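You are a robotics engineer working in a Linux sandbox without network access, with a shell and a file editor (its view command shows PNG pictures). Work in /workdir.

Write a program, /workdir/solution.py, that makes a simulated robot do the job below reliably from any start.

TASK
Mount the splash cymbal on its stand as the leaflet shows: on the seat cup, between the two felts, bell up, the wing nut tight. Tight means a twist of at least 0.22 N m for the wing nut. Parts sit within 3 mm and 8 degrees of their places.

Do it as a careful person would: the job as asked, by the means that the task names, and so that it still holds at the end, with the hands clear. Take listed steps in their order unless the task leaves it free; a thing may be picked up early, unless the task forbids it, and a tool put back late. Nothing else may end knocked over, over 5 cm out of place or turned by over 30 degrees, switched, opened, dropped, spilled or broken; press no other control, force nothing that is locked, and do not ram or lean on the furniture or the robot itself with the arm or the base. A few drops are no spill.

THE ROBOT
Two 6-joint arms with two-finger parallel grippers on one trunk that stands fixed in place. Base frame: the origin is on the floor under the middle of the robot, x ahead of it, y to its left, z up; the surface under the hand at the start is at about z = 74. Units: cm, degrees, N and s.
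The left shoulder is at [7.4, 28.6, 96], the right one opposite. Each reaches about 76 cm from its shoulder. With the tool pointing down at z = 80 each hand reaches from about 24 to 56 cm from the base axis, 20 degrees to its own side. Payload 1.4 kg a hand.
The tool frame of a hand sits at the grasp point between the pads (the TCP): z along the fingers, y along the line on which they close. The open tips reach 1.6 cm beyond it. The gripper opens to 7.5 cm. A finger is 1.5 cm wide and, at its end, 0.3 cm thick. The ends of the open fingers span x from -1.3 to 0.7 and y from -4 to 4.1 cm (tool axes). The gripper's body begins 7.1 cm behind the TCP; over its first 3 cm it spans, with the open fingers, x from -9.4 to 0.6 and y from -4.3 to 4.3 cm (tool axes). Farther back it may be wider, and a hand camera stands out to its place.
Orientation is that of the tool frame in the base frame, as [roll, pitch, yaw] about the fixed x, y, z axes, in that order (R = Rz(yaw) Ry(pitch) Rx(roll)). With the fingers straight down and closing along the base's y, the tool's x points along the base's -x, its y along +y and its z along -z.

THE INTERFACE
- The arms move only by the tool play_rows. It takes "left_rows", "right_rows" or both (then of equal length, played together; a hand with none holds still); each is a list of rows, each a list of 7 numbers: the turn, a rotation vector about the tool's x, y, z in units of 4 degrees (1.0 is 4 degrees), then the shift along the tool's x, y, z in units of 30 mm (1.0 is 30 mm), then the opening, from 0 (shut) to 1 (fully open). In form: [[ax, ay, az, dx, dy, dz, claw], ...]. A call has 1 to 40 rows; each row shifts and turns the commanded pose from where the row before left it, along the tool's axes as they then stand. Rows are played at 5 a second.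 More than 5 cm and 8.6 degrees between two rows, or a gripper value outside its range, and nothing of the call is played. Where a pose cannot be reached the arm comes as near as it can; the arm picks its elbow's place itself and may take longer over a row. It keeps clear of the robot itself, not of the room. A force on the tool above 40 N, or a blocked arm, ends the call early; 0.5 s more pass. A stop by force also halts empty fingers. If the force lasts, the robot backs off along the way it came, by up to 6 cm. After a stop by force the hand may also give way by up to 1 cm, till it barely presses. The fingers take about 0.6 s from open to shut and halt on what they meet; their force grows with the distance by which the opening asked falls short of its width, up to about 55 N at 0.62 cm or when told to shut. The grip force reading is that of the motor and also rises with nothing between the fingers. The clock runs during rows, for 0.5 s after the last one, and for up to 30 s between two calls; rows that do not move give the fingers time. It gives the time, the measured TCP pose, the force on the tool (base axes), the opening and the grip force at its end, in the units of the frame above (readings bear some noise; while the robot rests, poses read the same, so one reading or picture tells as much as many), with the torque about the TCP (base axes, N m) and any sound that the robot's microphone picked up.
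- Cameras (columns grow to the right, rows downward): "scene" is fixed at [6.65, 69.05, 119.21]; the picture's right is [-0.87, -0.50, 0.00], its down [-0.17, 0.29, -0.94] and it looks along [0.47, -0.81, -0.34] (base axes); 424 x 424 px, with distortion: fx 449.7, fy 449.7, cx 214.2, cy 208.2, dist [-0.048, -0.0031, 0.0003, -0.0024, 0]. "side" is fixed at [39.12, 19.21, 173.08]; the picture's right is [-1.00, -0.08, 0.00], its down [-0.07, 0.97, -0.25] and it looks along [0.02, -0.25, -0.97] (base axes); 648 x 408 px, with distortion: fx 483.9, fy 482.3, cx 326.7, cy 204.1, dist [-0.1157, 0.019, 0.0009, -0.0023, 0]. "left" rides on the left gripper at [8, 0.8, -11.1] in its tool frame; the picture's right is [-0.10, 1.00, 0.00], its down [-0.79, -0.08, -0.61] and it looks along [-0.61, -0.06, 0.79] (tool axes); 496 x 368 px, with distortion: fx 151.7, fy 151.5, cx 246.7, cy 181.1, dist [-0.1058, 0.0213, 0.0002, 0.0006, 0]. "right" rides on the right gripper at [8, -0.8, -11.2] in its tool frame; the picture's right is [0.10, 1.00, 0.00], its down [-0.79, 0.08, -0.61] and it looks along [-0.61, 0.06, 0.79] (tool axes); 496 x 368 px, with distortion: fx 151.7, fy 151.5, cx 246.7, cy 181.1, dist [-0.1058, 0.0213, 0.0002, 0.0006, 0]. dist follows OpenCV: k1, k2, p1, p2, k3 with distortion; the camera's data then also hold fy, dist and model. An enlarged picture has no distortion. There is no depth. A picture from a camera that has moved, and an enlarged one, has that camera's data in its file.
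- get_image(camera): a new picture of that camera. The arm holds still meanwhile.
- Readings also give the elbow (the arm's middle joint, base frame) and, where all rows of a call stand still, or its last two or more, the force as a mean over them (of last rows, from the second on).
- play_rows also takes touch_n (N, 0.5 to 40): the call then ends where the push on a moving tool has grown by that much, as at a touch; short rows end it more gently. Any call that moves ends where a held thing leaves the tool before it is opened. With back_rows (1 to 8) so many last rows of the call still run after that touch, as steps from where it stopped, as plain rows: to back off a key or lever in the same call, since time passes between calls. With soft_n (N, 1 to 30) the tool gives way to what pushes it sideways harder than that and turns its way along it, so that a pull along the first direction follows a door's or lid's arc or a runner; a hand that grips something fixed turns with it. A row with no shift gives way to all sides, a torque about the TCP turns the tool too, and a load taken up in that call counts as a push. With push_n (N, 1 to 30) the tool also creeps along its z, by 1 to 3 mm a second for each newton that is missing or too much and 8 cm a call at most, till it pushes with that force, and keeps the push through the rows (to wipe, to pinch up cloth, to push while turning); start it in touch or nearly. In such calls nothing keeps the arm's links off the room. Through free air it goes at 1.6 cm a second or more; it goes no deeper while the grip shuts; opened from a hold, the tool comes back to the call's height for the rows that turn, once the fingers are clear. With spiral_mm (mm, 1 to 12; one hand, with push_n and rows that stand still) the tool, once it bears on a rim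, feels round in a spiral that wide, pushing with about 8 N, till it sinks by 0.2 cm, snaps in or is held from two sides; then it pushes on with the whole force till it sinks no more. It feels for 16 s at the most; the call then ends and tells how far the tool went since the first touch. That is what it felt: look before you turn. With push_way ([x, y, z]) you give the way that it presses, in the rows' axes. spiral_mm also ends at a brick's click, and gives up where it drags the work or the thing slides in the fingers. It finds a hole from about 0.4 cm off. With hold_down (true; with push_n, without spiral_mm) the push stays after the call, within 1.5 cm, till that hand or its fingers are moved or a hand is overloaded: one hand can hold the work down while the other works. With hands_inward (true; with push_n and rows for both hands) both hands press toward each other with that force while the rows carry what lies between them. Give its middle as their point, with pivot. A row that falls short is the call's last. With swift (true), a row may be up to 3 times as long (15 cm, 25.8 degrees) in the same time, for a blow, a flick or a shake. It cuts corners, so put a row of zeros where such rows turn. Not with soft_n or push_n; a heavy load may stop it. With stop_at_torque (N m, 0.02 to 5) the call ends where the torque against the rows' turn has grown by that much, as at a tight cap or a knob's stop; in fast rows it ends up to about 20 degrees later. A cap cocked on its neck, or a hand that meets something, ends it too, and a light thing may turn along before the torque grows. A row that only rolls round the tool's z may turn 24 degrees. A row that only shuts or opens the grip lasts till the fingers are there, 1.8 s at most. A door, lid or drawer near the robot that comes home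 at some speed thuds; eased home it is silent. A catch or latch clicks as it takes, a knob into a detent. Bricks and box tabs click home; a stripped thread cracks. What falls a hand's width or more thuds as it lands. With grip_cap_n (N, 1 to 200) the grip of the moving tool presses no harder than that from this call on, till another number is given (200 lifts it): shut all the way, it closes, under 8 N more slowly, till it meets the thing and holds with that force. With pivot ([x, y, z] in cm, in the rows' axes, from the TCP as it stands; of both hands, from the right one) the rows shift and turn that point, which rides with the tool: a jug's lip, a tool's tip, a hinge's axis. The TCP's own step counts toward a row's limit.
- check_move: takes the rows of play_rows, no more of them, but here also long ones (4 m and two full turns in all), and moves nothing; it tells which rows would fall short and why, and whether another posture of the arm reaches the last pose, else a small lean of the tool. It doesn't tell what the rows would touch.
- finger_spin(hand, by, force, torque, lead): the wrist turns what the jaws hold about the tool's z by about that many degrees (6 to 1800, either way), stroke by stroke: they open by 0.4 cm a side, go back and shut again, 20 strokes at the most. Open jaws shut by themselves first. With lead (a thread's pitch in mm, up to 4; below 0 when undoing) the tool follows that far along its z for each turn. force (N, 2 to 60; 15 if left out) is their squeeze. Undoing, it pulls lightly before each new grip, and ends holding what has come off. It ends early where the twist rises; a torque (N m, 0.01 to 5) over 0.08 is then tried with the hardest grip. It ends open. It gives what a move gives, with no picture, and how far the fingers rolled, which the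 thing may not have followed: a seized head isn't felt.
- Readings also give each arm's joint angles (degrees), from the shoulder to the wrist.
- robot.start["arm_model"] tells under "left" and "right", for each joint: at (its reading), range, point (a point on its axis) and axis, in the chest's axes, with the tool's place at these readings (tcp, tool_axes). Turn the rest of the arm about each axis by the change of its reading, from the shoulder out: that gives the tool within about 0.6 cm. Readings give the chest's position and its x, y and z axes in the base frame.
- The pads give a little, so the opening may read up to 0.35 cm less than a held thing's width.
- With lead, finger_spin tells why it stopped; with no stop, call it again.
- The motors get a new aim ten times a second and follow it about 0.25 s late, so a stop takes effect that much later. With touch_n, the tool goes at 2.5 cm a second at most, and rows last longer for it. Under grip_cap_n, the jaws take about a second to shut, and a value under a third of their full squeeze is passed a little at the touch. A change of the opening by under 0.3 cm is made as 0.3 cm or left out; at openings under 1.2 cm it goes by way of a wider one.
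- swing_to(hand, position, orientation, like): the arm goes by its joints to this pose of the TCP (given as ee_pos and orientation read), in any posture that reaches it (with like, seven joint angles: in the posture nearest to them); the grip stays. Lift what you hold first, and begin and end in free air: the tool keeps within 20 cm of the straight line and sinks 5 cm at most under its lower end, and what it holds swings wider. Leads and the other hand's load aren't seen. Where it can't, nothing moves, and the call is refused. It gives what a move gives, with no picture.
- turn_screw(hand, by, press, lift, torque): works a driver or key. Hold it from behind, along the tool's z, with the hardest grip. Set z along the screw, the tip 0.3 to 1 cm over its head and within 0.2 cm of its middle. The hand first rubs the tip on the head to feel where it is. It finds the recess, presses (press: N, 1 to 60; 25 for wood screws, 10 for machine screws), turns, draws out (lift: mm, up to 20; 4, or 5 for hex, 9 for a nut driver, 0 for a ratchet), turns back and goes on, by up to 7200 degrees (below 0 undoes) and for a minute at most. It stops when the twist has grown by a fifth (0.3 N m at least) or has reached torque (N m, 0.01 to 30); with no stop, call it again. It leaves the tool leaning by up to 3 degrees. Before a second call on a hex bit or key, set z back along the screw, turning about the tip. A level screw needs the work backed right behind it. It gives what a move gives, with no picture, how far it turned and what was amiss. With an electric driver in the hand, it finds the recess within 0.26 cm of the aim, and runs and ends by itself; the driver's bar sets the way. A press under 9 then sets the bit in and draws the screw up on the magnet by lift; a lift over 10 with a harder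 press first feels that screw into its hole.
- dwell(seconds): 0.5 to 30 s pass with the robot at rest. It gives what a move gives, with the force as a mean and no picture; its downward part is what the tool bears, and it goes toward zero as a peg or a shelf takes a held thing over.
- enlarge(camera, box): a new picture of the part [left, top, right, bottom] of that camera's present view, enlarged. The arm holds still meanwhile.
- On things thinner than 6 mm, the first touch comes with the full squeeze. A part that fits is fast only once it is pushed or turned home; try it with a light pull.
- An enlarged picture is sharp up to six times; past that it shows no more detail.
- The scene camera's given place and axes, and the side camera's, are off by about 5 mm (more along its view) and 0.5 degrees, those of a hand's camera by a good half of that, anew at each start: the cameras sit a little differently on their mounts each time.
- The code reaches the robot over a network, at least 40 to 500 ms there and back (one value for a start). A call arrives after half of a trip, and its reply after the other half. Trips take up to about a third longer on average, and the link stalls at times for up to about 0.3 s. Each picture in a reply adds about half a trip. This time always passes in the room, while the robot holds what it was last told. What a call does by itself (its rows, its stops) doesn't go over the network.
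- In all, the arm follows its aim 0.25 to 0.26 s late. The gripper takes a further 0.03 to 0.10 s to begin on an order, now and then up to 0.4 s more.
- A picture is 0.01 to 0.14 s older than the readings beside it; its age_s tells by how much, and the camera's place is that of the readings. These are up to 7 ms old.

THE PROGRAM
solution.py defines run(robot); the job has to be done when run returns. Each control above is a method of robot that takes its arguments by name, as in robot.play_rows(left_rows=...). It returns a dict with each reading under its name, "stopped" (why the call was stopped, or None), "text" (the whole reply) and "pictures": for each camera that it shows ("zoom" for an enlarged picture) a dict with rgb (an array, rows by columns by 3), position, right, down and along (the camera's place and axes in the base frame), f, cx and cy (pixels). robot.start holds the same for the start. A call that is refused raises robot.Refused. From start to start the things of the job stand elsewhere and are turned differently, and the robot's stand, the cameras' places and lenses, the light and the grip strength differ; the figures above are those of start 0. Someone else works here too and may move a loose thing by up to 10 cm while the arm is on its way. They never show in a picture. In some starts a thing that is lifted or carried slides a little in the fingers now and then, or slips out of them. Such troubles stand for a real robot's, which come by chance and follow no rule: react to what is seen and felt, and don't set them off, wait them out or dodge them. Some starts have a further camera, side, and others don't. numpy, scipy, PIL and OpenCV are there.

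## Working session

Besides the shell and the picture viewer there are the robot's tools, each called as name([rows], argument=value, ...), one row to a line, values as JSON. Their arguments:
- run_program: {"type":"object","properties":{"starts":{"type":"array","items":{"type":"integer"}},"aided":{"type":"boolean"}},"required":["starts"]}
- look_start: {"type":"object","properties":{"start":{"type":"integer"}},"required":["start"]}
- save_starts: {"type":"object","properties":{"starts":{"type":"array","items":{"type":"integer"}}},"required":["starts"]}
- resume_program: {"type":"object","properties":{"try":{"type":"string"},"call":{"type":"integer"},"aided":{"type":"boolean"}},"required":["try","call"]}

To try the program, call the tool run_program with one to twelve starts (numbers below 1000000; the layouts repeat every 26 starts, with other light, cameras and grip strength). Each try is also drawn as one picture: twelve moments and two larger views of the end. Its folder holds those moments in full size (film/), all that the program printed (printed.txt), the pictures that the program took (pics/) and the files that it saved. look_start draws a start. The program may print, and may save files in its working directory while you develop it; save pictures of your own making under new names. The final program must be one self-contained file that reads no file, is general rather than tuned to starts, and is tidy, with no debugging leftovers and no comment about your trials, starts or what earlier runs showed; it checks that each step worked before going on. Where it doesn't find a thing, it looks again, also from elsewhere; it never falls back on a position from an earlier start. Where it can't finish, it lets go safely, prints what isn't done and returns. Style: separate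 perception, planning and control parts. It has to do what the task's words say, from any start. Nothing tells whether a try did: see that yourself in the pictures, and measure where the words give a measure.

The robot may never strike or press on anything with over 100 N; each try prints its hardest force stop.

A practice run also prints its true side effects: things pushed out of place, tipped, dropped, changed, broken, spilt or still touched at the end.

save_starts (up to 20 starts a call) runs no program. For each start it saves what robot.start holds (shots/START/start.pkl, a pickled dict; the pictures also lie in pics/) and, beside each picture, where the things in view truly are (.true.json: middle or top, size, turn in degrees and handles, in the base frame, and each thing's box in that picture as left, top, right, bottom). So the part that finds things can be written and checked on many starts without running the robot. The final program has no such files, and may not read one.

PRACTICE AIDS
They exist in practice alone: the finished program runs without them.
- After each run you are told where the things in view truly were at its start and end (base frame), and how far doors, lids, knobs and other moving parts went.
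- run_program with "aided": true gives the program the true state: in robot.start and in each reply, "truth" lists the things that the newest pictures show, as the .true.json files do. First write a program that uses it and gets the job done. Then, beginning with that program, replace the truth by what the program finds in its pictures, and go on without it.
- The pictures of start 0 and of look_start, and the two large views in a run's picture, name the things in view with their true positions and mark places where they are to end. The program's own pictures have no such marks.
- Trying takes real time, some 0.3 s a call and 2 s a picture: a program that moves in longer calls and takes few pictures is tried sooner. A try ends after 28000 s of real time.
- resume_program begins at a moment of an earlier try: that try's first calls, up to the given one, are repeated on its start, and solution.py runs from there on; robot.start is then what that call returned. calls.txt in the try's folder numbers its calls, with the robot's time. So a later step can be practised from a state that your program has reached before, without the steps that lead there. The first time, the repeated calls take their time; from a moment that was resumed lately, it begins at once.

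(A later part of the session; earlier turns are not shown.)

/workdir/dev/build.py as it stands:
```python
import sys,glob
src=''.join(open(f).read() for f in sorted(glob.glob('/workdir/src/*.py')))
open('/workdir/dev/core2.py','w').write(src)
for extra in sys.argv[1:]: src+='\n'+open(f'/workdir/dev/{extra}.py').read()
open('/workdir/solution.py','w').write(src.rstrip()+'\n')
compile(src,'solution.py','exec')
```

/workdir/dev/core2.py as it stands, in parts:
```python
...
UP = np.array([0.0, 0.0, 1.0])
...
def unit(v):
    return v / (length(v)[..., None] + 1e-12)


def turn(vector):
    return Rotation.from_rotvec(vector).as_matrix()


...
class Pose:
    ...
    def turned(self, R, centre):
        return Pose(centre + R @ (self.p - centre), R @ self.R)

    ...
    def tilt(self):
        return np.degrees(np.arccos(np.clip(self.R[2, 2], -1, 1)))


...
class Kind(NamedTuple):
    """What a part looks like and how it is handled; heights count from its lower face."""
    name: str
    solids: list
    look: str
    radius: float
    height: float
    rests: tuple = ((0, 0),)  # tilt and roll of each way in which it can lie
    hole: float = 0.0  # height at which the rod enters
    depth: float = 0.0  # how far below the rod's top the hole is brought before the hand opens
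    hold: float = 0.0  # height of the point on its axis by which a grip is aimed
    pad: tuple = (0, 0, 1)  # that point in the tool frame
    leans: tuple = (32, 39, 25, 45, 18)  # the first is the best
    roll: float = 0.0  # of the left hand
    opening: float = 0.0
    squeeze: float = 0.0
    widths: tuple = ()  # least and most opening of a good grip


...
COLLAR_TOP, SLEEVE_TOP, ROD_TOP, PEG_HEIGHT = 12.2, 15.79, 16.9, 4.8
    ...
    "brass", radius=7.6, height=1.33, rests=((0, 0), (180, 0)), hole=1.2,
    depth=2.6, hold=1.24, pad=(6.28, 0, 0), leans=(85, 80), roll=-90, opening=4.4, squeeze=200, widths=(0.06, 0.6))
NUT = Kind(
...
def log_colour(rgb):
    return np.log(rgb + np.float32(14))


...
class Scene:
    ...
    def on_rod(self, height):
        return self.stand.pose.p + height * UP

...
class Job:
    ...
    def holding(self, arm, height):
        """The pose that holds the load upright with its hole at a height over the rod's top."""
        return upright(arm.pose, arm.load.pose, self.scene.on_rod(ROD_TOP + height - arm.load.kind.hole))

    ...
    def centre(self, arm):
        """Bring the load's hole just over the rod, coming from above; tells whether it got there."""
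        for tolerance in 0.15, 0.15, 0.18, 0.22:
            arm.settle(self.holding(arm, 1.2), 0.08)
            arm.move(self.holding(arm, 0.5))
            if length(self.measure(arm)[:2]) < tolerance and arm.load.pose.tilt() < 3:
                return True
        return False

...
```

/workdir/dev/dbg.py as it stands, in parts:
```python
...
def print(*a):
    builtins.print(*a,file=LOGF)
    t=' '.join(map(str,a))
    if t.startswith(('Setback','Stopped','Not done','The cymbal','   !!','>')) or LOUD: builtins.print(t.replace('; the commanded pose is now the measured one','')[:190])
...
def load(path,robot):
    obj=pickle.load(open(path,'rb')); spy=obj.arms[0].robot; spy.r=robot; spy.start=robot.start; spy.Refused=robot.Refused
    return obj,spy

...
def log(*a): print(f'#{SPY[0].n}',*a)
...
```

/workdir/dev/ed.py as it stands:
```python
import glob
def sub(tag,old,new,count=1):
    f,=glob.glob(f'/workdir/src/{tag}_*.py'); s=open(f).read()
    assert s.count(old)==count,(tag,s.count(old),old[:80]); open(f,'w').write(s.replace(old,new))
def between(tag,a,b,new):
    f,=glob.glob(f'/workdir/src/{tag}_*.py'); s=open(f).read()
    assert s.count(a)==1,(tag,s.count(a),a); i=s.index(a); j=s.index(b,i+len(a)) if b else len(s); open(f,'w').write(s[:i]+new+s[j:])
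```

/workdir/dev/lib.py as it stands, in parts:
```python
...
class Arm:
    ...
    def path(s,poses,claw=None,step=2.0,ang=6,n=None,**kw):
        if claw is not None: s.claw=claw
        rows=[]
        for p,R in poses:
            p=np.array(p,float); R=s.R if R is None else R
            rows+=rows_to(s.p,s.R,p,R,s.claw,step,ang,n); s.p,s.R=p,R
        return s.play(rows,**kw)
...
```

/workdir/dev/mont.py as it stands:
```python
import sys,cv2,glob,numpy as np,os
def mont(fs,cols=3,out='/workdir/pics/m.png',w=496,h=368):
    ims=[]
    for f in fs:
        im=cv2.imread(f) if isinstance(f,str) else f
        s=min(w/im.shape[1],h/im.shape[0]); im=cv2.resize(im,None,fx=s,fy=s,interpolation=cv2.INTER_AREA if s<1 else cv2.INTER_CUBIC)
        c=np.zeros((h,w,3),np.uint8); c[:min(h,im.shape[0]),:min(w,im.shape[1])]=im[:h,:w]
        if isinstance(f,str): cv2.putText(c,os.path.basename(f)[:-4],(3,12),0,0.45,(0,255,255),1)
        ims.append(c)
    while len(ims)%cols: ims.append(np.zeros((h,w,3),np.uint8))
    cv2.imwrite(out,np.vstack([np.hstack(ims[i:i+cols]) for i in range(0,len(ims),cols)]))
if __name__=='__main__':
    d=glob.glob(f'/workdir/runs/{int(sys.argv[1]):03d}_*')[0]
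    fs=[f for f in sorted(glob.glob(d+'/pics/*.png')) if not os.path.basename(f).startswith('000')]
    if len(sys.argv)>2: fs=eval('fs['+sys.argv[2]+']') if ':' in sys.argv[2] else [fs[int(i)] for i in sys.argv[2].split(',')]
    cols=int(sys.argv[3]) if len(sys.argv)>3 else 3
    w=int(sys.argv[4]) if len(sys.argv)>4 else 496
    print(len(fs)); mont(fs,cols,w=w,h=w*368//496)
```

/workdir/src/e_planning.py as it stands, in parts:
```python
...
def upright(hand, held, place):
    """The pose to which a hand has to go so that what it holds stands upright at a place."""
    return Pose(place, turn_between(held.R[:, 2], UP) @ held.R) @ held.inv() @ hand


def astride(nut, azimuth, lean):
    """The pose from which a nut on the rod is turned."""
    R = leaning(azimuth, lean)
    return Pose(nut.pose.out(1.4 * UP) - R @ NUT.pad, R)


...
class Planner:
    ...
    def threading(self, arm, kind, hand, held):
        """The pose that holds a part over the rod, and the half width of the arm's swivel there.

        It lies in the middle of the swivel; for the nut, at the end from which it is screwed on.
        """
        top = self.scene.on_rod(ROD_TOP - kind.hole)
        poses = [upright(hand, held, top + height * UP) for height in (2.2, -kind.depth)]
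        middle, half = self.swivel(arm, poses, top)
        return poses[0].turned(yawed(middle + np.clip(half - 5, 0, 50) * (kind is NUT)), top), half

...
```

```bash
cd /workdir; cat > /tmp/e.py <<'EOF'
import sys; sys.path.insert(0,'dev')
from ed import *
sub('b','''    roll: float = 0.0  # of the left hand
''','''    roll: float = 0.0  # of the left hand
    dip: float = 0.0  # tilt with which it goes on the rod, to spare the wrist
''')
sub('b','''depth=2.6, hold=1.24, pad=(6.28, 0, 0), leans=(85, 80), roll=-90, opening=4.4, squeeze=200, widths=(0.06, 0.6))''',
'''depth=2.6, hold=1.24, pad=(6.28, 0, 0), leans=(85,), roll=-90, dip=5, opening=4.4, squeeze=200, widths=(0.06, 0.6))''')
sub('e','''def astride(nut''','''def offering(kind, hand, held, place):
    """The pose that holds a part ready for the rod, with its hole at a place."""
    pose = upright(hand, held, place - kind.hole * UP)
    return pose.turned(turn(unit(np.cross(UP, pose.R[:, 2])) * np.radians(kind.dip)), place)


def astride(nut''')
sub('e','''        top = self.scene.on_rod(ROD_TOP - kind.hole)
        poses = [upright(hand, held, top + height * UP) for height in (2.2, -kind.depth)]''','''        top = self.scene.on_rod(ROD_TOP)
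        poses = [offering(kind, hand, held, top + height * UP) for height in (2.2, -kind.depth)]''')
sub('g','''        """The pose that holds the load upright with its hole at a height over the rod's top."""
        return upright(arm.pose, arm.load.pose, self.scene.on_rod(ROD_TOP + height - arm.load.kind.hole))''','''        """The pose that holds the load with its hole at a height over the rod's top."""
        return offering(arm.load.kind, arm.pose, arm.load.pose, self.scene.on_rod(ROD_TOP + height))''')
sub('g','''arm.load.pose.tilt() < 3:''','''arm.load.pose.tilt() < 3 + arm.load.kind.dip:''')
EOF
python3 /tmp/e.py; python3 dev/build.py dbg x_short; ls shots; python3 dev/t_plan.py 0 2 4 5 11
```

```text
0
1
10
11
12
2
3
4
5
6
7
8
9
start 0 [45.  -3.  74.9] [array([26.8, 22.4]), array([25.3, 22.4])] 6
   seat cup  right az 20 lean 32 m 36 room 2.6 0.8s -> az 35 lean 32 70.0 [1 c0.0 0.0s][1 c0.0 0.1s][2 c0.0 0.1s][0 c0.0 0.0s] gap 6.9
   felt      right az 20 lean 32 m 28 room 1.5 0.7s -> az 35 lean 32 75.0 [0 c0.0 0.0s][3 c0.0 0.2s][2 c0.0 0.1s][0 c0.0 0.0s] gap 6.3
   cymbal    left az -60 lean 85 m 14 room 4.0 0.1s -> az -70 lean 85 35.0 [1 c0.0 0.0s][1 c0.0 0.1s][3 c0.0 0.2s][0 c0.0 0.0s] gap 5.5
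   felt      right az 10 lean 32 m 32 room 4.9 0.6s -> az 35 lean 32 75.0 [1 c0.0 0.1s][1 c0.0 0.0s][2 c0.0 0.1s][0 c0.0 0.0s] gap 6.3
   wing nut  right az 25 lean 32 m 36 room 5.1 0.3s -> az 83 lean 32 72.5 [0 c0.0 0.0s][3 c0.0 0.1s][2 c0.0 0.1s][0 c0.0 0.0s] gap 2.8
   strokes right [33, np.float64(-10.0), np.float64(90.0)] [1 c0.0 0.1s] [2 c0.0 0.1s]
start 2 [50.   2.  74.9] [array([21.2, 22.4]), array([22.2, 22.4])] 6
   seat cup  right az 30 lean 32 m 31 room 3.1 0.8s -> az 37 lean 32 32.5 [1 c0.0 0.0s][1 c0.0 0.1s][2 c0.0 0.1s][0 c0.0 0.0s] gap 6.6
   felt      right az 20 lean 32 m 20 room 2.3 0.6s -> az 35 lean 32 40.0 [0 c0.0 0.0s][3 c0.0 0.1s][2 c0.0 0.1s][0 c0.0 0.0s] gap 6.7
   cymbal    left az -50 lean 85 m 17 room 4.1 0.1s -> az -60 lean 85 35.0 [1 c0.0 0.1s][1 c0.0 0.1s][3 c0.0 0.2s][0 c0.0 0.0s] gap 5.4
   felt      right az 10 lean 32 m 27 room 4.4 0.6s -> az 35 lean 32 40.0 [1 c0.0 0.1s][1 c0.0 0.0s][2 c0.0 0.1s][0 c0.0 0.0s] gap 6.7
   wing nut  right az 25 lean 45 m 37 room 6.5 0.3s -> az 88 lean 45 57.5 [0 c0.0 0.0s][3 c0.0 0.2s][2 c0.0 0.1s][0 c0.0 0.0s] gap 9.2
   strokes left [33, np.float64(-77.5), np.float64(22.5)] [1 c0.0 0.1s] [2 c0.0 0.1s]
start 4 [45.   7.  74.9] [array([23.8, 22.4]), array([27.2, 22.4])] 6
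   seat cup  right az 30 lean 32 m 34 room 1.8 0.9s -> az 43 lean 32 37.5 [1 c0.0 0.0s][1 c0.0 0.1s][2 c0.0 0.1s][0 c0.0 0.0s] gap 6.5
   felt      right az 30 lean 32 m 24 room 2.6 0.8s -> az 43 lean 32 42.5 [0 c0.0 0.0s][3 c0.0 0.2s][2 c0.0 0.1s][0 c0.0 0.0s] gap 6.1
   cymbal    left az -50 lean 85 m 16 room 4.1 0.1s -> az -70 lean 85 25.0 [1 c0.0 0.1s][1 c0.0 0.1s][3 c0.0 0.2s][0 c0.0 0.0s] gap 5.5
   felt      right az 20 lean 32 m 30 room 4.7 0.8s -> az 43 lean 32 42.5 [1 c0.0 0.1s][1 c0.0 0.0s][2 c0.0 0.1s][0 c0.0 0.0s] gap 6.1
   wing nut  right az 25 lean 45 m 29 room 6.5 0.3s -> az 95 lean 45 60.0 [0 c0.0 0.0s][2 c0.0 0.2s][2 c0.0 0.1s][0 c0.0 0.0s] gap 9.4
   strokes left [33, np.float64(-75.0), np.float64(25.0)] [1 c0.0 0.1s] [2 c0.0 0.1s]
start 5 [40.   7.  74.9] [array([27.5, 22.4]), array([30.9, 22.4])] 6
   seat cup  right az 40 lean 32 m 36 room 3.8 0.9s -> az 48 lean 32 62.5 [1 c0.0 0.1s][1 c0.0 0.1s][2 c0.0 0.1s][0 c0.0 0.0s] gap 5.5
   felt      right az 30 lean 32 m 29 room 2.2 0.9s -> az 48 lean 32 67.5 [0 c0.0 0.0s][3 c0.0 0.2s][2 c0.0 0.1s][0 c0.0 0.0s] gap 5.3
   cymbal    left az -50 lean 85 m 10 room 4.1 0.1s -> az -78 lean 85 22.5 [1 c0.0 0.1s][1 c0.0 0.1s][3 c0.0 0.2s][0 c0.0 0.0s] gap 5.6
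   felt      right az 30 lean 32 m 34 room 4.4 0.9s -> az 47 lean 32 67.5 [1 c0.0 0.1s][1 c0.0 0.0s][2 c0.0 0.1s][0 c0.0 0.0s] gap 5.3
   wing nut  right az 25 lean 32 m 32 room 5.1 0.4s -> az 97 lean 32 62.5 [0 c0.0 0.0s][3 c0.0 0.1s][2 c0.0 0.1s][0 c0.0 0.0s] gap 3.8
   strokes left [33, np.float64(-77.5), np.float64(22.5)] [1 c0.0 0.1s] [2 c0.0 0.1s]
start 11 [50.  -8.  74.9] [array([22.9, 22.4]), array([18.7, 22.4])] 6
   seat cup  right az 20 lean 32 m 34 room 3.7 0.7s -> az 25 lean 32 65.0 [1 c0.0 0.1s][1 c0.0 0.1s][2 c0.0 0.1s][0 c0.0 0.0s] gap 8.1
   felt      right az 10 lean 32 m 25 room 2.7 0.6s -> az 28 lean 32 67.5 [0 c0.0 0.0s][3 c0.0 0.2s][2 c0.0 0.1s][0 c0.0 0.0s] gap 6.7
   cymbal    left az -60 lean 85 m 20 room 4.0 0.1s -> az -35 lean 85 55.0 [1 c0.0 0.0s][1 c0.0 0.1s][3 c0.0 0.2s][0 c0.0 0.0s] gap 5.4
   felt      right az 0 lean 32 m 27 room 5.2 0.6s -> az 27 lean 32 67.5 [1 c0.0 0.1s][1 c0.0 0.0s][2 c0.0 0.1s][0 c0.0 0.0s] gap 6.7
   wing nut  right az 25 lean 32 m 34 room 5.0 0.3s -> az 78 lean 32 67.5 [0 c0.0 0.0s][3 c0.0 0.2s][2 c0.0 0.1s][0 c0.0 0.0s] gap 2.2
   strokes right [33, np.float64(-20.0), np.float64(80.0)] [1 c0.0 0.1s] [2 c0.0 0.1s]
```

run_program(starts=[28,34,35,0,4,36], aided=true)

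```text
start 28: the program ran to its end; ended at 325 s after 299 calls; force stops 0; side effects: none; picture: runs/029_start28/film.png
truly, at the start (base frame, cm): seat cup middle [45.5, -10.5, 76.7], turned -90.0 degrees; cymbal felt middle [55.3, -8.7, 75.5], turned 7.0 degrees; splash cymbal middle [50.0, 20.0, 80.4], turned -90.0 degrees; cymbal felt middle [52.5, -18.6, 75.5], turned 59.0 degrees; wing nut middle [45.0, -19.0, 76.1], turned -65.0 degrees; cymbal stand middle [50.0, 2.0, 83.3], turned -90.0 degrees; grey parts board middle [50.0, 2.0, 77.8], turned -90.0 degrees
truly, at the end (base frame, cm): seat cup middle [50.0, 2.0, 88.9], turned -84.0 degrees; cymbal felt middle [50.0, 2.0, 88.6], turned 36.0 degrees; splash cymbal middle [50.1, 2.1, 88.7], turned -98.0 degrees; cymbal felt middle [50.0, 2.0, 90.0], turned 83.0 degrees; wing nut middle [50.0, 2.0, 92.6], turned -109.0 degrees; address label middle [46.3, 69.0, 81.5], turned -90.0 degrees
   !! 70 ['stopped in row 8 (right hand): the held thing left the tool']
Setback: the felt left the fingers.
> lost felt at [56.5  -7.99 90.06] w 0.0 from [55.89 -8.27 75.5 ] stand [50.43  2.21] now [56.1, -8.4, 75.5] yaw19.0 tilt0 [52.5, -18.6, 75.5] yaw59.0 tilt0
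The cymbal is mounted.

start 34: the program ran to its end; ended at 721 s after 405 calls; force stops 0; side effects: none; picture: runs/029_start34/film.png
truly, at the start (base frame, cm): seat cup middle [41.3, -10.6, 76.7], turned 149.0 degrees; cymbal felt middle [50.0, -10.5, 75.5], turned -90.0 degrees; splash cymbal middle [45.0, 20.0, 80.4], turned -90.0 degrees; cymbal felt middle [49.0, -19.0, 75.5], turned -90.0 degrees; wing nut middle [40.9, -21.1, 75.8], turned -122.0 degrees; cymbal stand middle [45.0, 2.0, 83.3], turned -90.0 degrees; grey parts board middle [45.0, 2.0, 77.8], turned -90.0 degrees
truly, at the end (base frame, cm): seat cup middle [45.1, 2.0, 88.9], turned 157.0 degrees; cymbal felt middle [45.1, 2.0, 88.6], turned -67.0 degrees; splash cymbal middle [45.1, 2.0, 88.7], turned -96.0 degrees; cymbal felt middle [45.1, 2.0, 90.0], turned -123.0 degrees; wing nut middle [41.8, -27.0, 74.9], turned -90.0 degrees; address label middle [41.3, 69.0, 81.5], turned -90.0 degrees; label feeder middle [45.6, 69.0, 77.7], turned -90.0 degrees; cymbal stand middle [45.0, 2.0, 83.3], turned -90.0 degrees
   !! 197 ['stopped in row 14 (right hand): the held thing left the tool']
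Setback: the felt left the fingers.
> lost felt at [45.76  2.06 94.53] w 1.25 from [ 49.41 -18.99  75.5 ] stand [45.49  2.02] now [45.1, 2.0, 88.6] yaw-67.0 tilt0 [45.6, -0.1, 90.2] yaw-69.0 tilt38
Setback: the felt is not where it was.
Setback: the felt is not where it was.
Setback: the wing nut is not where it was.
   !! 334 ['stopped in row 2 (right hand): the held thing left the tool']
Setback: the grip missed the wing nut.
Setback: the wing nut is not where it was.
Setback: the grip missed the wing nut.
Setback: the wing nut is not where it was.
Setback: the wing nut is not where it was.
Setback: the wing nut is not where it was.
Setback: the wing nut is not where it was.
Setback: the wing nut cannot be stood up.
Stopped: the wing nut cannot be stood up.
Not done: the wing nut is not mounted, the wing nut is not tight.

start 35: the program ran to its end; ended at 393 s after 324 calls; force stops 0; side effects: none; picture: runs/029_start35/film.png
truly, at the start (base frame, cm): seat cup middle [45.5, -10.5, 76.7], turned -90.0 degrees; cymbal felt middle [55.0, -10.5, 75.5], turned -90.0 degrees; splash cymbal middle [50.0, 20.0, 80.4], turned -90.0 degrees; cymbal felt middle [52.2, -18.7, 75.5], turned -63.0 degrees; wing nut middle [45.0, -19.0, 76.1], turned -65.0 degrees; cymbal stand middle [50.0, 2.0, 83.3], turned -90.0 degrees; grey parts board middle [50.0, 2.0, 77.8], turned -90.0 degrees
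truly, at the end (base frame, cm): seat cup middle [50.0, 2.0, 88.9], turned -73.0 degrees; cymbal felt middle [50.1, 2.0, 88.6], turned -72.0 degrees; splash cymbal middle [50.0, 2.0, 88.7], turned -74.0 degrees; cymbal felt middle [50.1, 2.0, 90.0], turned -29.0 degrees; wing nut middle [50.0, 2.0, 92.6], turned -106.0 degrees; address label middle [46.3, 69.0, 81.5], turned -90.0 degrees
   !! 23 ['heard: thud', 'stopped in row 11 (right hand): the held thing left the tool']
Setback: the seat cup left the fingers.
> lost seat cup at [46.63 -9.92 96.72] w 0.0 from [ 45.9  -10.13  76.68] stand [50.13  2.56] now [46.8, -10.0, 76.7] yaw-81.0 tilt0
   !! 46 ['stopped in row 6 (right hand): the held thing left the tool']
Setback: the seat cup left the fingers.
> lost seat cup at [47.12 -9.39 80.85] w 0.0 from [47.06 -9.56 76.7 ] stand [50.02  2.45] now [46.9, -9.6, 76.7] yaw-82.0 tilt0
The cymbal is mounted.

start 0: the program ran to its end; ended at 325 s after 267 calls; force stops 0; side effects: none; picture: runs/029_start0/film.png
truly, at the start (base frame, cm): seat cup middle [40.5, -15.5, 76.7], turned -90.0 degrees; cymbal felt middle [50.0, -15.5, 75.5], turned -90.0 degrees; splash cymbal middle [45.0, 15.0, 80.4], turned -90.0 degrees; cymbal felt middle [47.8, -22.2, 75.5], turned -54.0 degrees; wing nut middle [40.0, -24.0, 76.1], turned -65.0 degrees; cymbal stand middle [45.0, -3.0, 83.3], turned -90.0 degrees; grey parts board middle [45.0, -3.0, 77.8], turned -90.0 degrees
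truly, at the end (base frame, cm): seat cup middle [45.0, -3.0, 88.9], turned -76.0 degrees; cymbal felt middle [45.0, -2.9, 88.6], turned -72.0 degrees; splash cymbal middle [45.0, -2.9, 88.7], turned -101.0 degrees; cymbal felt middle [45.0, -2.9, 90.0], turned -31.0 degrees; wing nut middle [45.0, -3.0, 92.6], turned -115.0 degrees; address label middle [41.3, 64.0, 81.5], turned -90.0 degrees; label feeder middle [45.6, 64.0, 77.7], turned -90.0 degrees; cymbal stand middle [45.0, -3.0, 83.3], turned -90.0 degrees
The cymbal is mounted.

start 4: the program ran to its end; ended at 343 s after 331 calls; force stops 0; side effects: none; picture: runs/029_start4/film.png
truly, at the start (base frame, cm): seat cup middle [39.7, -7.1, 76.7], turned -104.0 degrees; cymbal felt middle [50.0, -5.5, 75.5], turned -90.0 degrees; splash cymbal middle [45.0, 25.0, 80.4], turned -90.0 degrees; cymbal felt middle [47.3, -12.1, 75.5], turned 96.0 degrees; wing nut middle [40.0, -14.0, 76.1], turned -65.0 degrees; cymbal stand middle [45.0, 7.0, 83.3], turned -90.0 degrees; grey parts board middle [45.0, 7.0, 77.8], turned -90.0 degrees
truly, at the end (base frame, cm): seat cup middle [45.1, 7.0, 88.9], turned -95.0 degrees; cymbal felt middle [45.0, 7.1, 88.6], turned -75.0 degrees; splash cymbal middle [45.1, 7.1, 88.7], turned -102.0 degrees; cymbal felt middle [45.1, 7.0, 90.0], turned 114.0 degrees; wing nut middle [45.0, 7.0, 92.6], turned -100.0 degrees; cymbal stand middle [45.0, 7.0, 83.3], turned -90.0 degrees; grey parts board middle [45.0, 7.0, 77.8], turned -90.0 degrees; address label middle [41.3, 74.0, 81.5], turned -90.0 degrees
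The cymbal is mounted.

start 36: the program ran to its end; ended at 515 s after 321 calls; force stops 0; side effects: none; picture: runs/029_start36/film.png
truly, at the start (base frame, cm): seat cup middle [40.5, -15.5, 76.7], turned -90.0 degrees; cymbal felt middle [50.0, -15.5, 75.5], turned -90.0 degrees; splash cymbal middle [45.0, 15.0, 80.4], turned -90.0 degrees; cymbal felt middle [49.0, -24.0, 75.5], turned -90.0 degrees; wing nut middle [40.5, -23.4, 75.8], turned 112.0 degrees; cymbal stand middle [45.0, -3.0, 83.3], turned -90.0 degrees; grey parts board middle [45.0, -3.0, 77.8], turned -90.0 degrees
truly, at the end (base frame, cm): seat cup middle [45.0, -3.0, 88.9], turned -82.0 degrees; cymbal felt middle [45.0, -3.0, 88.6], turned -76.0 degrees; splash cymbal middle [44.9, -3.0, 88.7], turned -95.0 degrees; cymbal felt middle [44.9, -3.0, 90.0], turned -75.0 degrees; wing nut middle [45.0, -3.0, 92.6], turned 70.0 degrees; address label middle [41.3, 64.0, 81.5], turned -90.0 degrees; label feeder middle [45.6, 64.0, 77.7], turned -90.0 degrees; cymbal stand middle [45.0, -3.0, 83.3], turned -90.0 degrees
Setback: the seat cup is not where it was.
Setback: the wing nut is not where it was.
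The cymbal is mounted.
```

```bash
cd /workdir; sed -n '/left the tool/,$p' runs/029_start34/log.txt | cut -c1-200 | head -120
```

```text
   !! 197 ['stopped in row 14 (right hand): the held thing left the tool; the commanded pose is now the measured one']
Setback: the felt left the fingers.
> lost felt at [45.76  2.06 94.53] w 1.25 from [ 49.41 -18.99  75.5 ] stand [45.49  2.02] now [45.1, 2.0, 88.6] yaw-67.0 tilt0 [45.6, -0.1, 90.2] yaw-69.0 tilt38
#208 gauge felt True 0.41 rod 0.91 hole [-0.59  0.32 -1.8 ] t22.6 y39 d [-0.65  0.26  0.65] | truth [45.1, 2.0, 88.6] y-67.0 t0
#214 find felt l False 0.56 [44.89  2.51 90.55] t23 y39 | truth [45.1, 2.0, 88.6] y-67.0 t0
#219 find felt r False 0.36 [44.89  2.51 90.55] t23 y39 | truth [45.1, 2.0, 88.6] y-67.0 t0
#224 find felt l True 0.46 [49.36 17.01 75.45] t2 y-1 | truth [45.1, 2.0, 88.6] y-67.0 t0
#230 confirm felt l az-30 l18 False 0.13 [-0.26  0.58 -0.  ] t3
#233 find felt l False 0.41 [49.12 17.58 75.45] t3 y-0 | truth [45.1, 2.0, 88.6] y-67.0 t0
Setback: the felt is not where it was.
#239 gauge felt False 0.18 rod 0.89 hole [-0.03 -0.08 -2.45] t0.0 y-0 d [0. 0. 0.] | truth [45.1, 2.0, 88.6] y-67.0 t0
#245 find felt l False 0.34 [45.4   1.85 89.95] t0 y-0 | truth [45.1, 2.0, 88.6] y-67.0 t0
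#250 find felt r True 0.33 [50.63 27.26 75.49] t1 y1 | truth [45.1, 2.0, 88.6] y-67.0 t0
#256 confirm felt l az-21 l31 False 0.00 [-0.01  0.33 -0.  ] t1
#261 find felt l False 0.31 [50.62 27.59 75.48] t1 y2 | truth [45.1, 2.0, 88.6] y-67.0 t0
Setback: the felt is not where it was.
#268 gauge felt True 0.35 rod 0.85 hole [-0.46  0.22 -1.76] t22.6 y6 d [-0.45  0.24  0.69] | truth [45.1, 2.0, 88.6] y-67.0 t0
#274 find felt l True 0.48 [45.71 -0.64 90.17] t27 y67 | truth [45.6, -0.1, 90.2] y-69.0 t38
#279 confirm felt r az104 l58 True 0.61 [0.37 0.57 0.2 ] t37
#284 take True w 3.35 F [-0.6, 0.2, 1.5] off [ 0.09  0.02 -0.01]
#292 gauge felt True 0.78 rod 0.96 hole [ 0.2  -0.16  1.91] t0.8 y41 d [ 0.06 -0.   -0.27] | truth [45.2, 1.8, 94.3] y-122.0 t1
#300 gauge felt True 0.74 rod 0.96 hole [-0.08  0.    0.64] t0.1 y40 d [-0.06 -0.04 -0.05] | truth [44.9, 2.0, 93.0] y-124.0 t0
#308 gauge felt True 0.81 rod 0.98 hole [-0.02 -0.   -1.78] t0.4 y38 d [-0.05  0.07  0.02] | truth [45.0, 2.0, 90.6] y-124.0 t0
#308 lower True az38 l32 F [-1.3, -2.0, 0.2] w 3.35
#314 gauge felt True 0.58 rod 0.96 hole [ 0.1   0.01 -2.43] t0.3 y38 d [ 0.08 -0.02  0.02] | truth [45.1, 2.0, 90.0] y-123.0 t0
saved 314 _short4
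#321 confirm wing nut r az-33 l46 False 0.46 [-0.14 -0.39  0.11] t90
#322 find wing nut r True 0.84 [ 41.23 -21.45  75.75] t91 y-123 | truth [40.7, -21.4, 75.8] y-122.0 t90
Setback: the wing nut is not where it was.
#327 confirm wing nut r az-27 l43 True 0.85 [-0.05  0.02 -0.  ] t91
   !! 334 ['stopped in row 2 (right hand): the held thing left the tool; the commanded pose is now the measured one']
#335 take False w 1.25 F [-0.5, -0.3, 1.5] off [-0.34  0.48  0.59]
Setback: the grip missed the wing nut.
#342 confirm wing nut r az-27 l43 False 0.19 [-0.38 -0.29  0.19] t92
#343 find wing nut r True 0.82 [ 40.71 -23.34  75.8 ] t90 y-86 | truth [40.3, -23.3, 75.8] y-85.0 t90
Setback: the wing nut is not where it was.
#349 confirm wing nut r az10 l41 True 0.86 [ 0.08  0.11 -0.  ] t91
#356 take False w 0.0 F [-1.4, -1.8, 5.3] off [-1.16  0.19  0.51]
Setback: the grip missed the wing nut.
#364 confirm wing nut r az10 l42 False 0.10 [ 0.29 -0.06  0.04] t92
#369 find wing nut r True 0.77 [51.02  0.48 89.76] t89 y46 | truth [41.8, -27.0, 74.9] y-90.0 t90
Setback: the wing nut is not where it was.
#374 look r board 0.96 stand 0.25 d [0.07 0.08 0.11] [ 0.18 -0.06 -0.14]
#375 confirm wing nut r az-24 l26 False 0.19 [-0.53 -0.09 -0.27] t90
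#380 find wing nut r True 0.60 [40.89 -0.51 90.78] t95 y20 | truth [41.8, -27.0, 74.9] y-90.0 t90
Setback: the wing nut is not where it was.
#386 confirm wing nut r az101 l49 False 0.29 [ 0.33 -0.01 -0.36] t98
#391 find wing nut r True 0.55 [39.39  2.61 89.27] t91 y160 | truth [41.8, -27.0, 74.9] y-90.0 t90
Setback: the wing nut is not where it was.
#397 confirm wing nut l az-104 l46 False 0.13 [0.03 0.04 0.03] t90
#402 find wing nut l True 0.47 [44.39  6.11 88.67] t122 y10 | truth [41.8, -27.0, 74.9] y-90.0 t90
Setback: the wing nut is not where it was.
Setback: the wing nut cannot be stood up.
Stopped: the wing nut cannot be stood up.
saved 402 withdraw
Not done: the wing nut is not mounted, the wing nut is not tight.
#404 end 721.2
```

```bash
cd /workdir; cat dev/ov.py; ls runs/029_start34/ov | tail -60 | tr '\n' ' '
```

```text
import sys,glob,os; sys.path.insert(0,'/workdir/dev')
from mont import mont
r=sys.argv[1].split('_'); d=sorted(glob.glob(f'/workdir/runs/{int(r[0]):03d}_'+(f'start{r[1]}' if len(r)>1 else '*')))[0]
fs=sorted(glob.glob(d+'/ov/*.jpg')); a=sys.argv[2] if len(sys.argv)>2 else ':'
print(len(fs))
if a[0].isalpha(): fs=[f for f in fs if a in os.path.basename(f)][-12:]
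else: fs=eval('fs['+a+']') if ':' in a else [fs[int(i)] for i in a.split(',')]
cols=int(sys.argv[3]) if len(sys.argv)>3 else 3; w=int(sys.argv[4]) if len(sys.argv)>4 else 496
mont(fs,cols,w=w,h=w*368//496)
044_gauge.jpg 045_gauge.jpg 046_gauge.jpg 047_gauge.jpg 048_gauge.jpg 049_gauge.jpg 050_gauge.jpg 051_gauge.jpg 052_gauge.jpg 053_gauge.jpg 054_gauge.jpg 055_gauge.jpg 056_gauge.jpg 057_gauge.jpg 058_confirm.jpg 059_gauge.jpg 060_gauge.jpg 061_find_felt.jpg 062_findwide.jpg 063_find_felt.jpg 064_findwide.jpg 065_find_felt.jpg 066_confirm.jpg 067_find_felt.jpg 068_findwide.jpg 069_gauge.jpg 070_gauge.jpg 071_find_felt.jpg 072_findwide.jpg 073_find_felt.jpg 074_confirm.jpg 075_find_felt.jpg 076_findwide.jpg 077_gauge.jpg 078_gauge.jpg 079_find_felt.jpg 080_confirm.jpg 081_gauge.jpg 082_gauge.jpg 083_gauge.jpg 084_gauge.jpg 085_gauge.jpg 086_gauge.jpg 087_gauge.jpg 088_gauge.jpg 089_confirm.jpg 090_find_wing nut.jpg 091_confirm.jpg 092_confirm.jpg 093_find_wing nut.jpg 094_confirm.jpg 095_confirm.jpg 096_find_wing nut.jpg 097_look.jpg 098_confirm.jpg 099_find_wing nut.jpg 100_confirm.jpg 101_find_wing nut.jpg 102_confirm.jpg 103_find_wing nut.jpg 
```

```bash
cd /workdir; python3 dev/ov.py 29_34 57:80 6 330
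```

```text
103
```

View /workdir/pics/m.png

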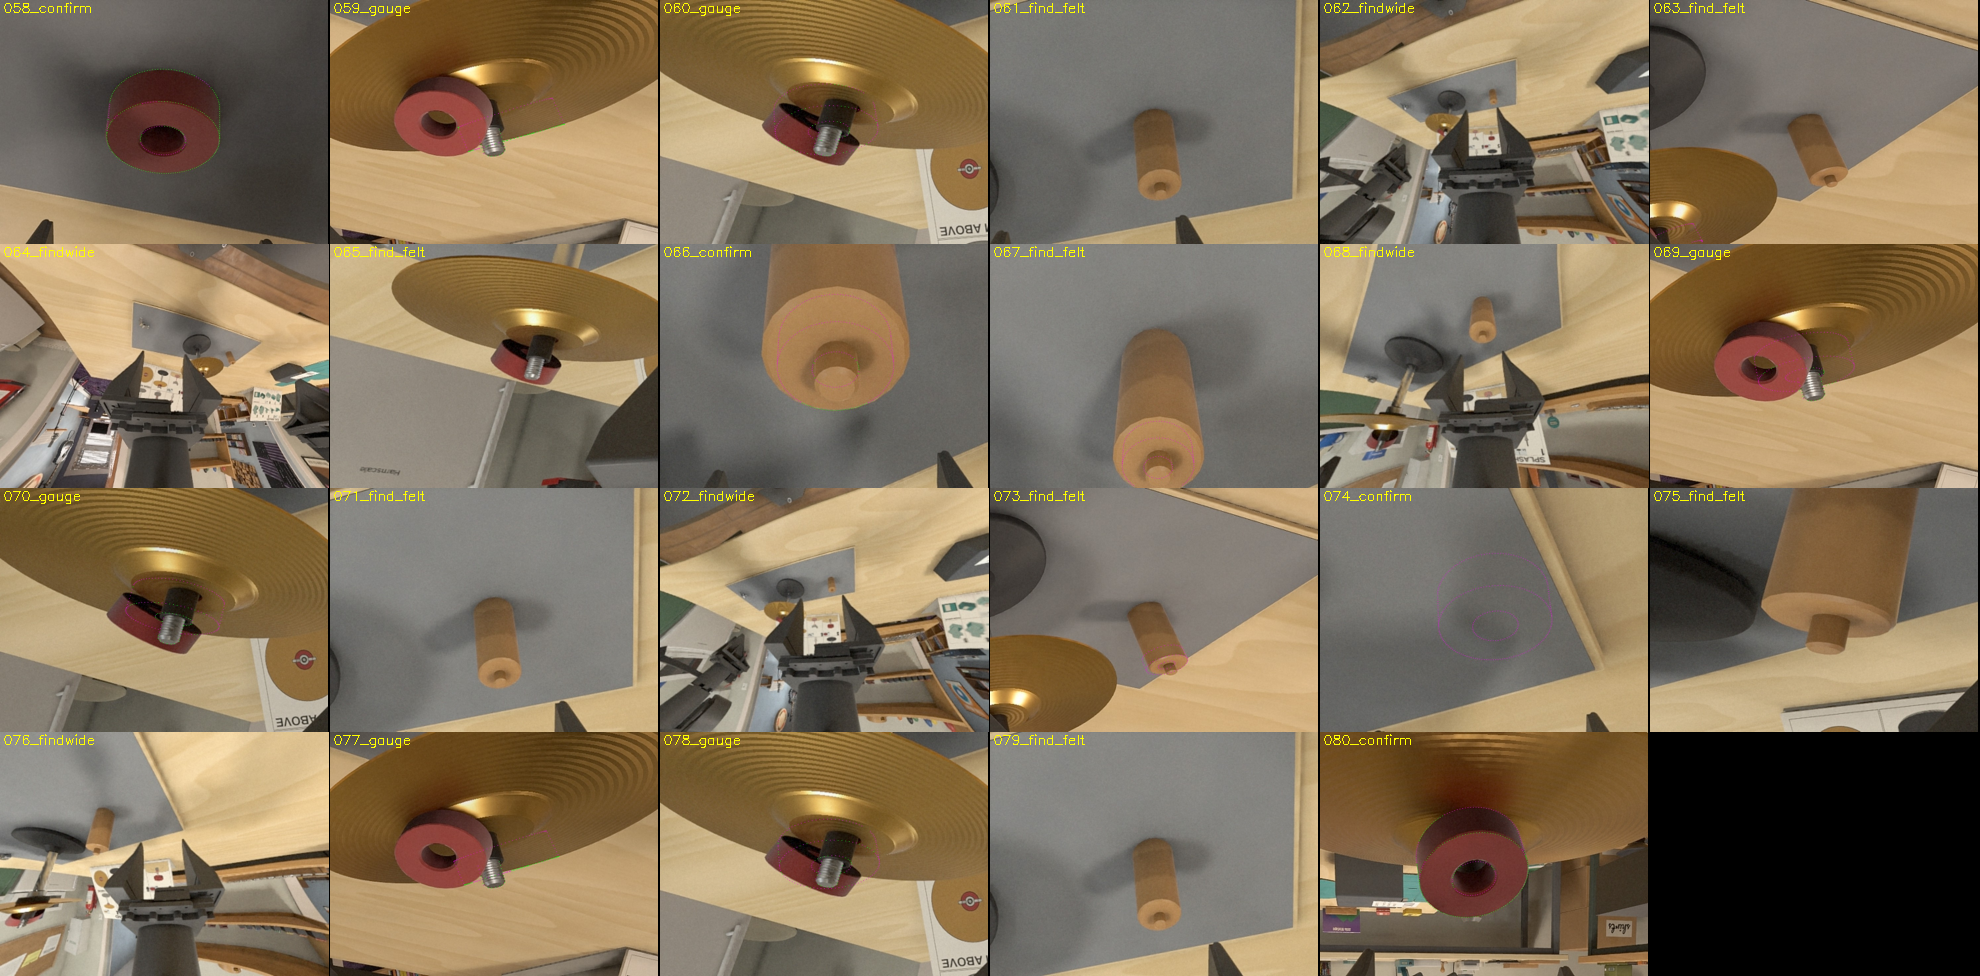

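```bash
cd /workdir; python3 dev/ov.py 29_34 88:103 5 396
```

```text
103
```

View /workdir/pics/m.png

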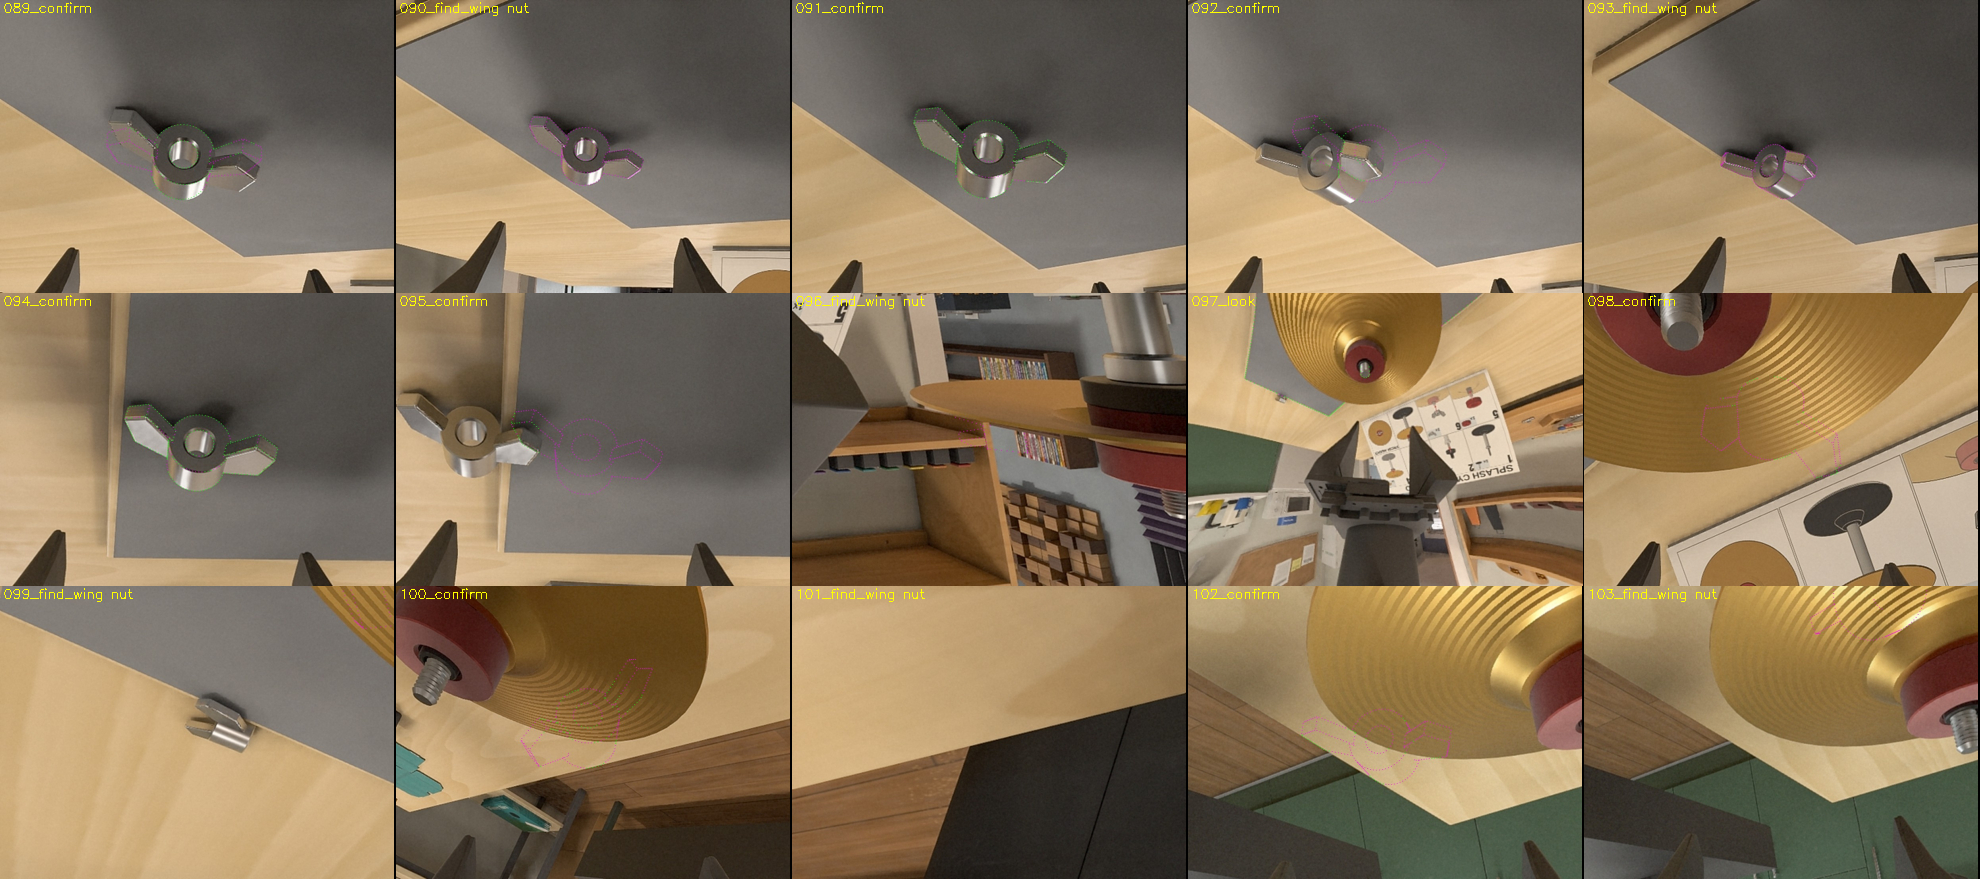

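```bash
cd /workdir; ls runs/029_start34/pics | wc -l; ls runs/029_start34/pics | sed -n '1,12p'; cat > dev/t_col.py <<'EOF'
import sys,json,glob,pickle; sys.path.insert(0,'/workdir/dev')
from core2 import *
from PIL import Image
np.set_printoptions(precision=2,suppress=True,linewidth=170)
for k in range(13):
    out={}
    for cam in ('left','right'):
        f=glob.glob(f'/workdir/shots/{k}/pics/*{cam}.png')[0]; im=np.array(Image.open(f).convert('RGB')).astype(np.float32)
        d=json.load(open(glob.glob(f'/workdir/shots/{k}/pics/*{cam}*.true.json')[0])); d=d['things'] if isinstance(d,dict) else d
        for t in d:
            key=[x for x in t if 'box' in x][0]; l,tp,r,b=t[key]; cx,cy=(l+r)/2,(tp+b)/2; w,h=(r-l)*.3,(b-tp)*.3
            c=log_colour(im[int(cy-h):int(cy+h)+1,int(cx-w):int(cx+w)+1]).reshape(-1,3)
            if len(c): out[cam[0]+' '+t['name'][-6:]]=-np.diff(np.median(c,axis=0))
    print(k,' '.join(f'{n}{v}' for n,v in out.items() if n[2:] in('l felt','cymbal',' board','ng nut','at cup')))
EOF
python3 dev/t_col.py
```

```text
414
000_left.json
000_left.png
000_right.json
000_right.png
000_scene.json
000_scene.png
000_side.json
000_side.png
004_right.json
004_right.png
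005_left.json
005_left.pngTraceback (most recent call last):
  File "/workdir/dev/t_col.py", line 11, in <module>
    key=[x for x in t if 'box' in x][0]; l,tp,r,b=t[key]; cx,cy=(l+r)/2,(tp+b)/2; w,h=(r-l)*.3,(b-tp)*.3
        ~~~~~~~~~~~~~~~~~~~~~~~~~~~~^^^
IndexError: list index out of range
```

```bash
cd /workdir; cat > dev/t_col.py <<'EOF'
import sys,json,glob,pickle,re; sys.path.insert(0,'/workdir/dev')
from core2 import *
from PIL import Image
np.set_printoptions(precision=2,suppress=True,linewidth=170)
for d in sorted(glob.glob('/workdir/runs/029_*')):
    s=''
    for l in open(d+'/log.txt'):
        m=re.match(r'#(\d+) confirm (.*?) [lr] az.*(True|False)',l)
        if not m: continue
        f=glob.glob(d+f'/pics/{int(m[1]):03d}_zoom.png')
        if not f: continue
        im=np.array(Image.open(f[0]).convert('RGB')).astype(np.float32); r=45
        c=log_colour(im[184-r:184+r,248-r:248+r]).reshape(-1,3); c=np.median(c,axis=0)
        s+=f' {m[2][-4:]}{m[3][0]}{-np.diff(c)}{np.exp(c.mean())-14:.0f}'
    print(d[-7:],s)
EOF
python3 dev/t_col.py
```

```text
_start0  feltT[0.27 0.41]61
start28  feltT[0.26 0.41]95
start34  feltT[0.1  0.17]23 feltT[0.32 0.56]65  nutF[0.29 0.17]26  nutT[0.55 0.08]29  nutF[0.06 0.07]47  nutF[0.06 0.07]78
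start35 
start36   nutT[0.22 0.39]186
_start4   nutT[0.53 0.42]74
```

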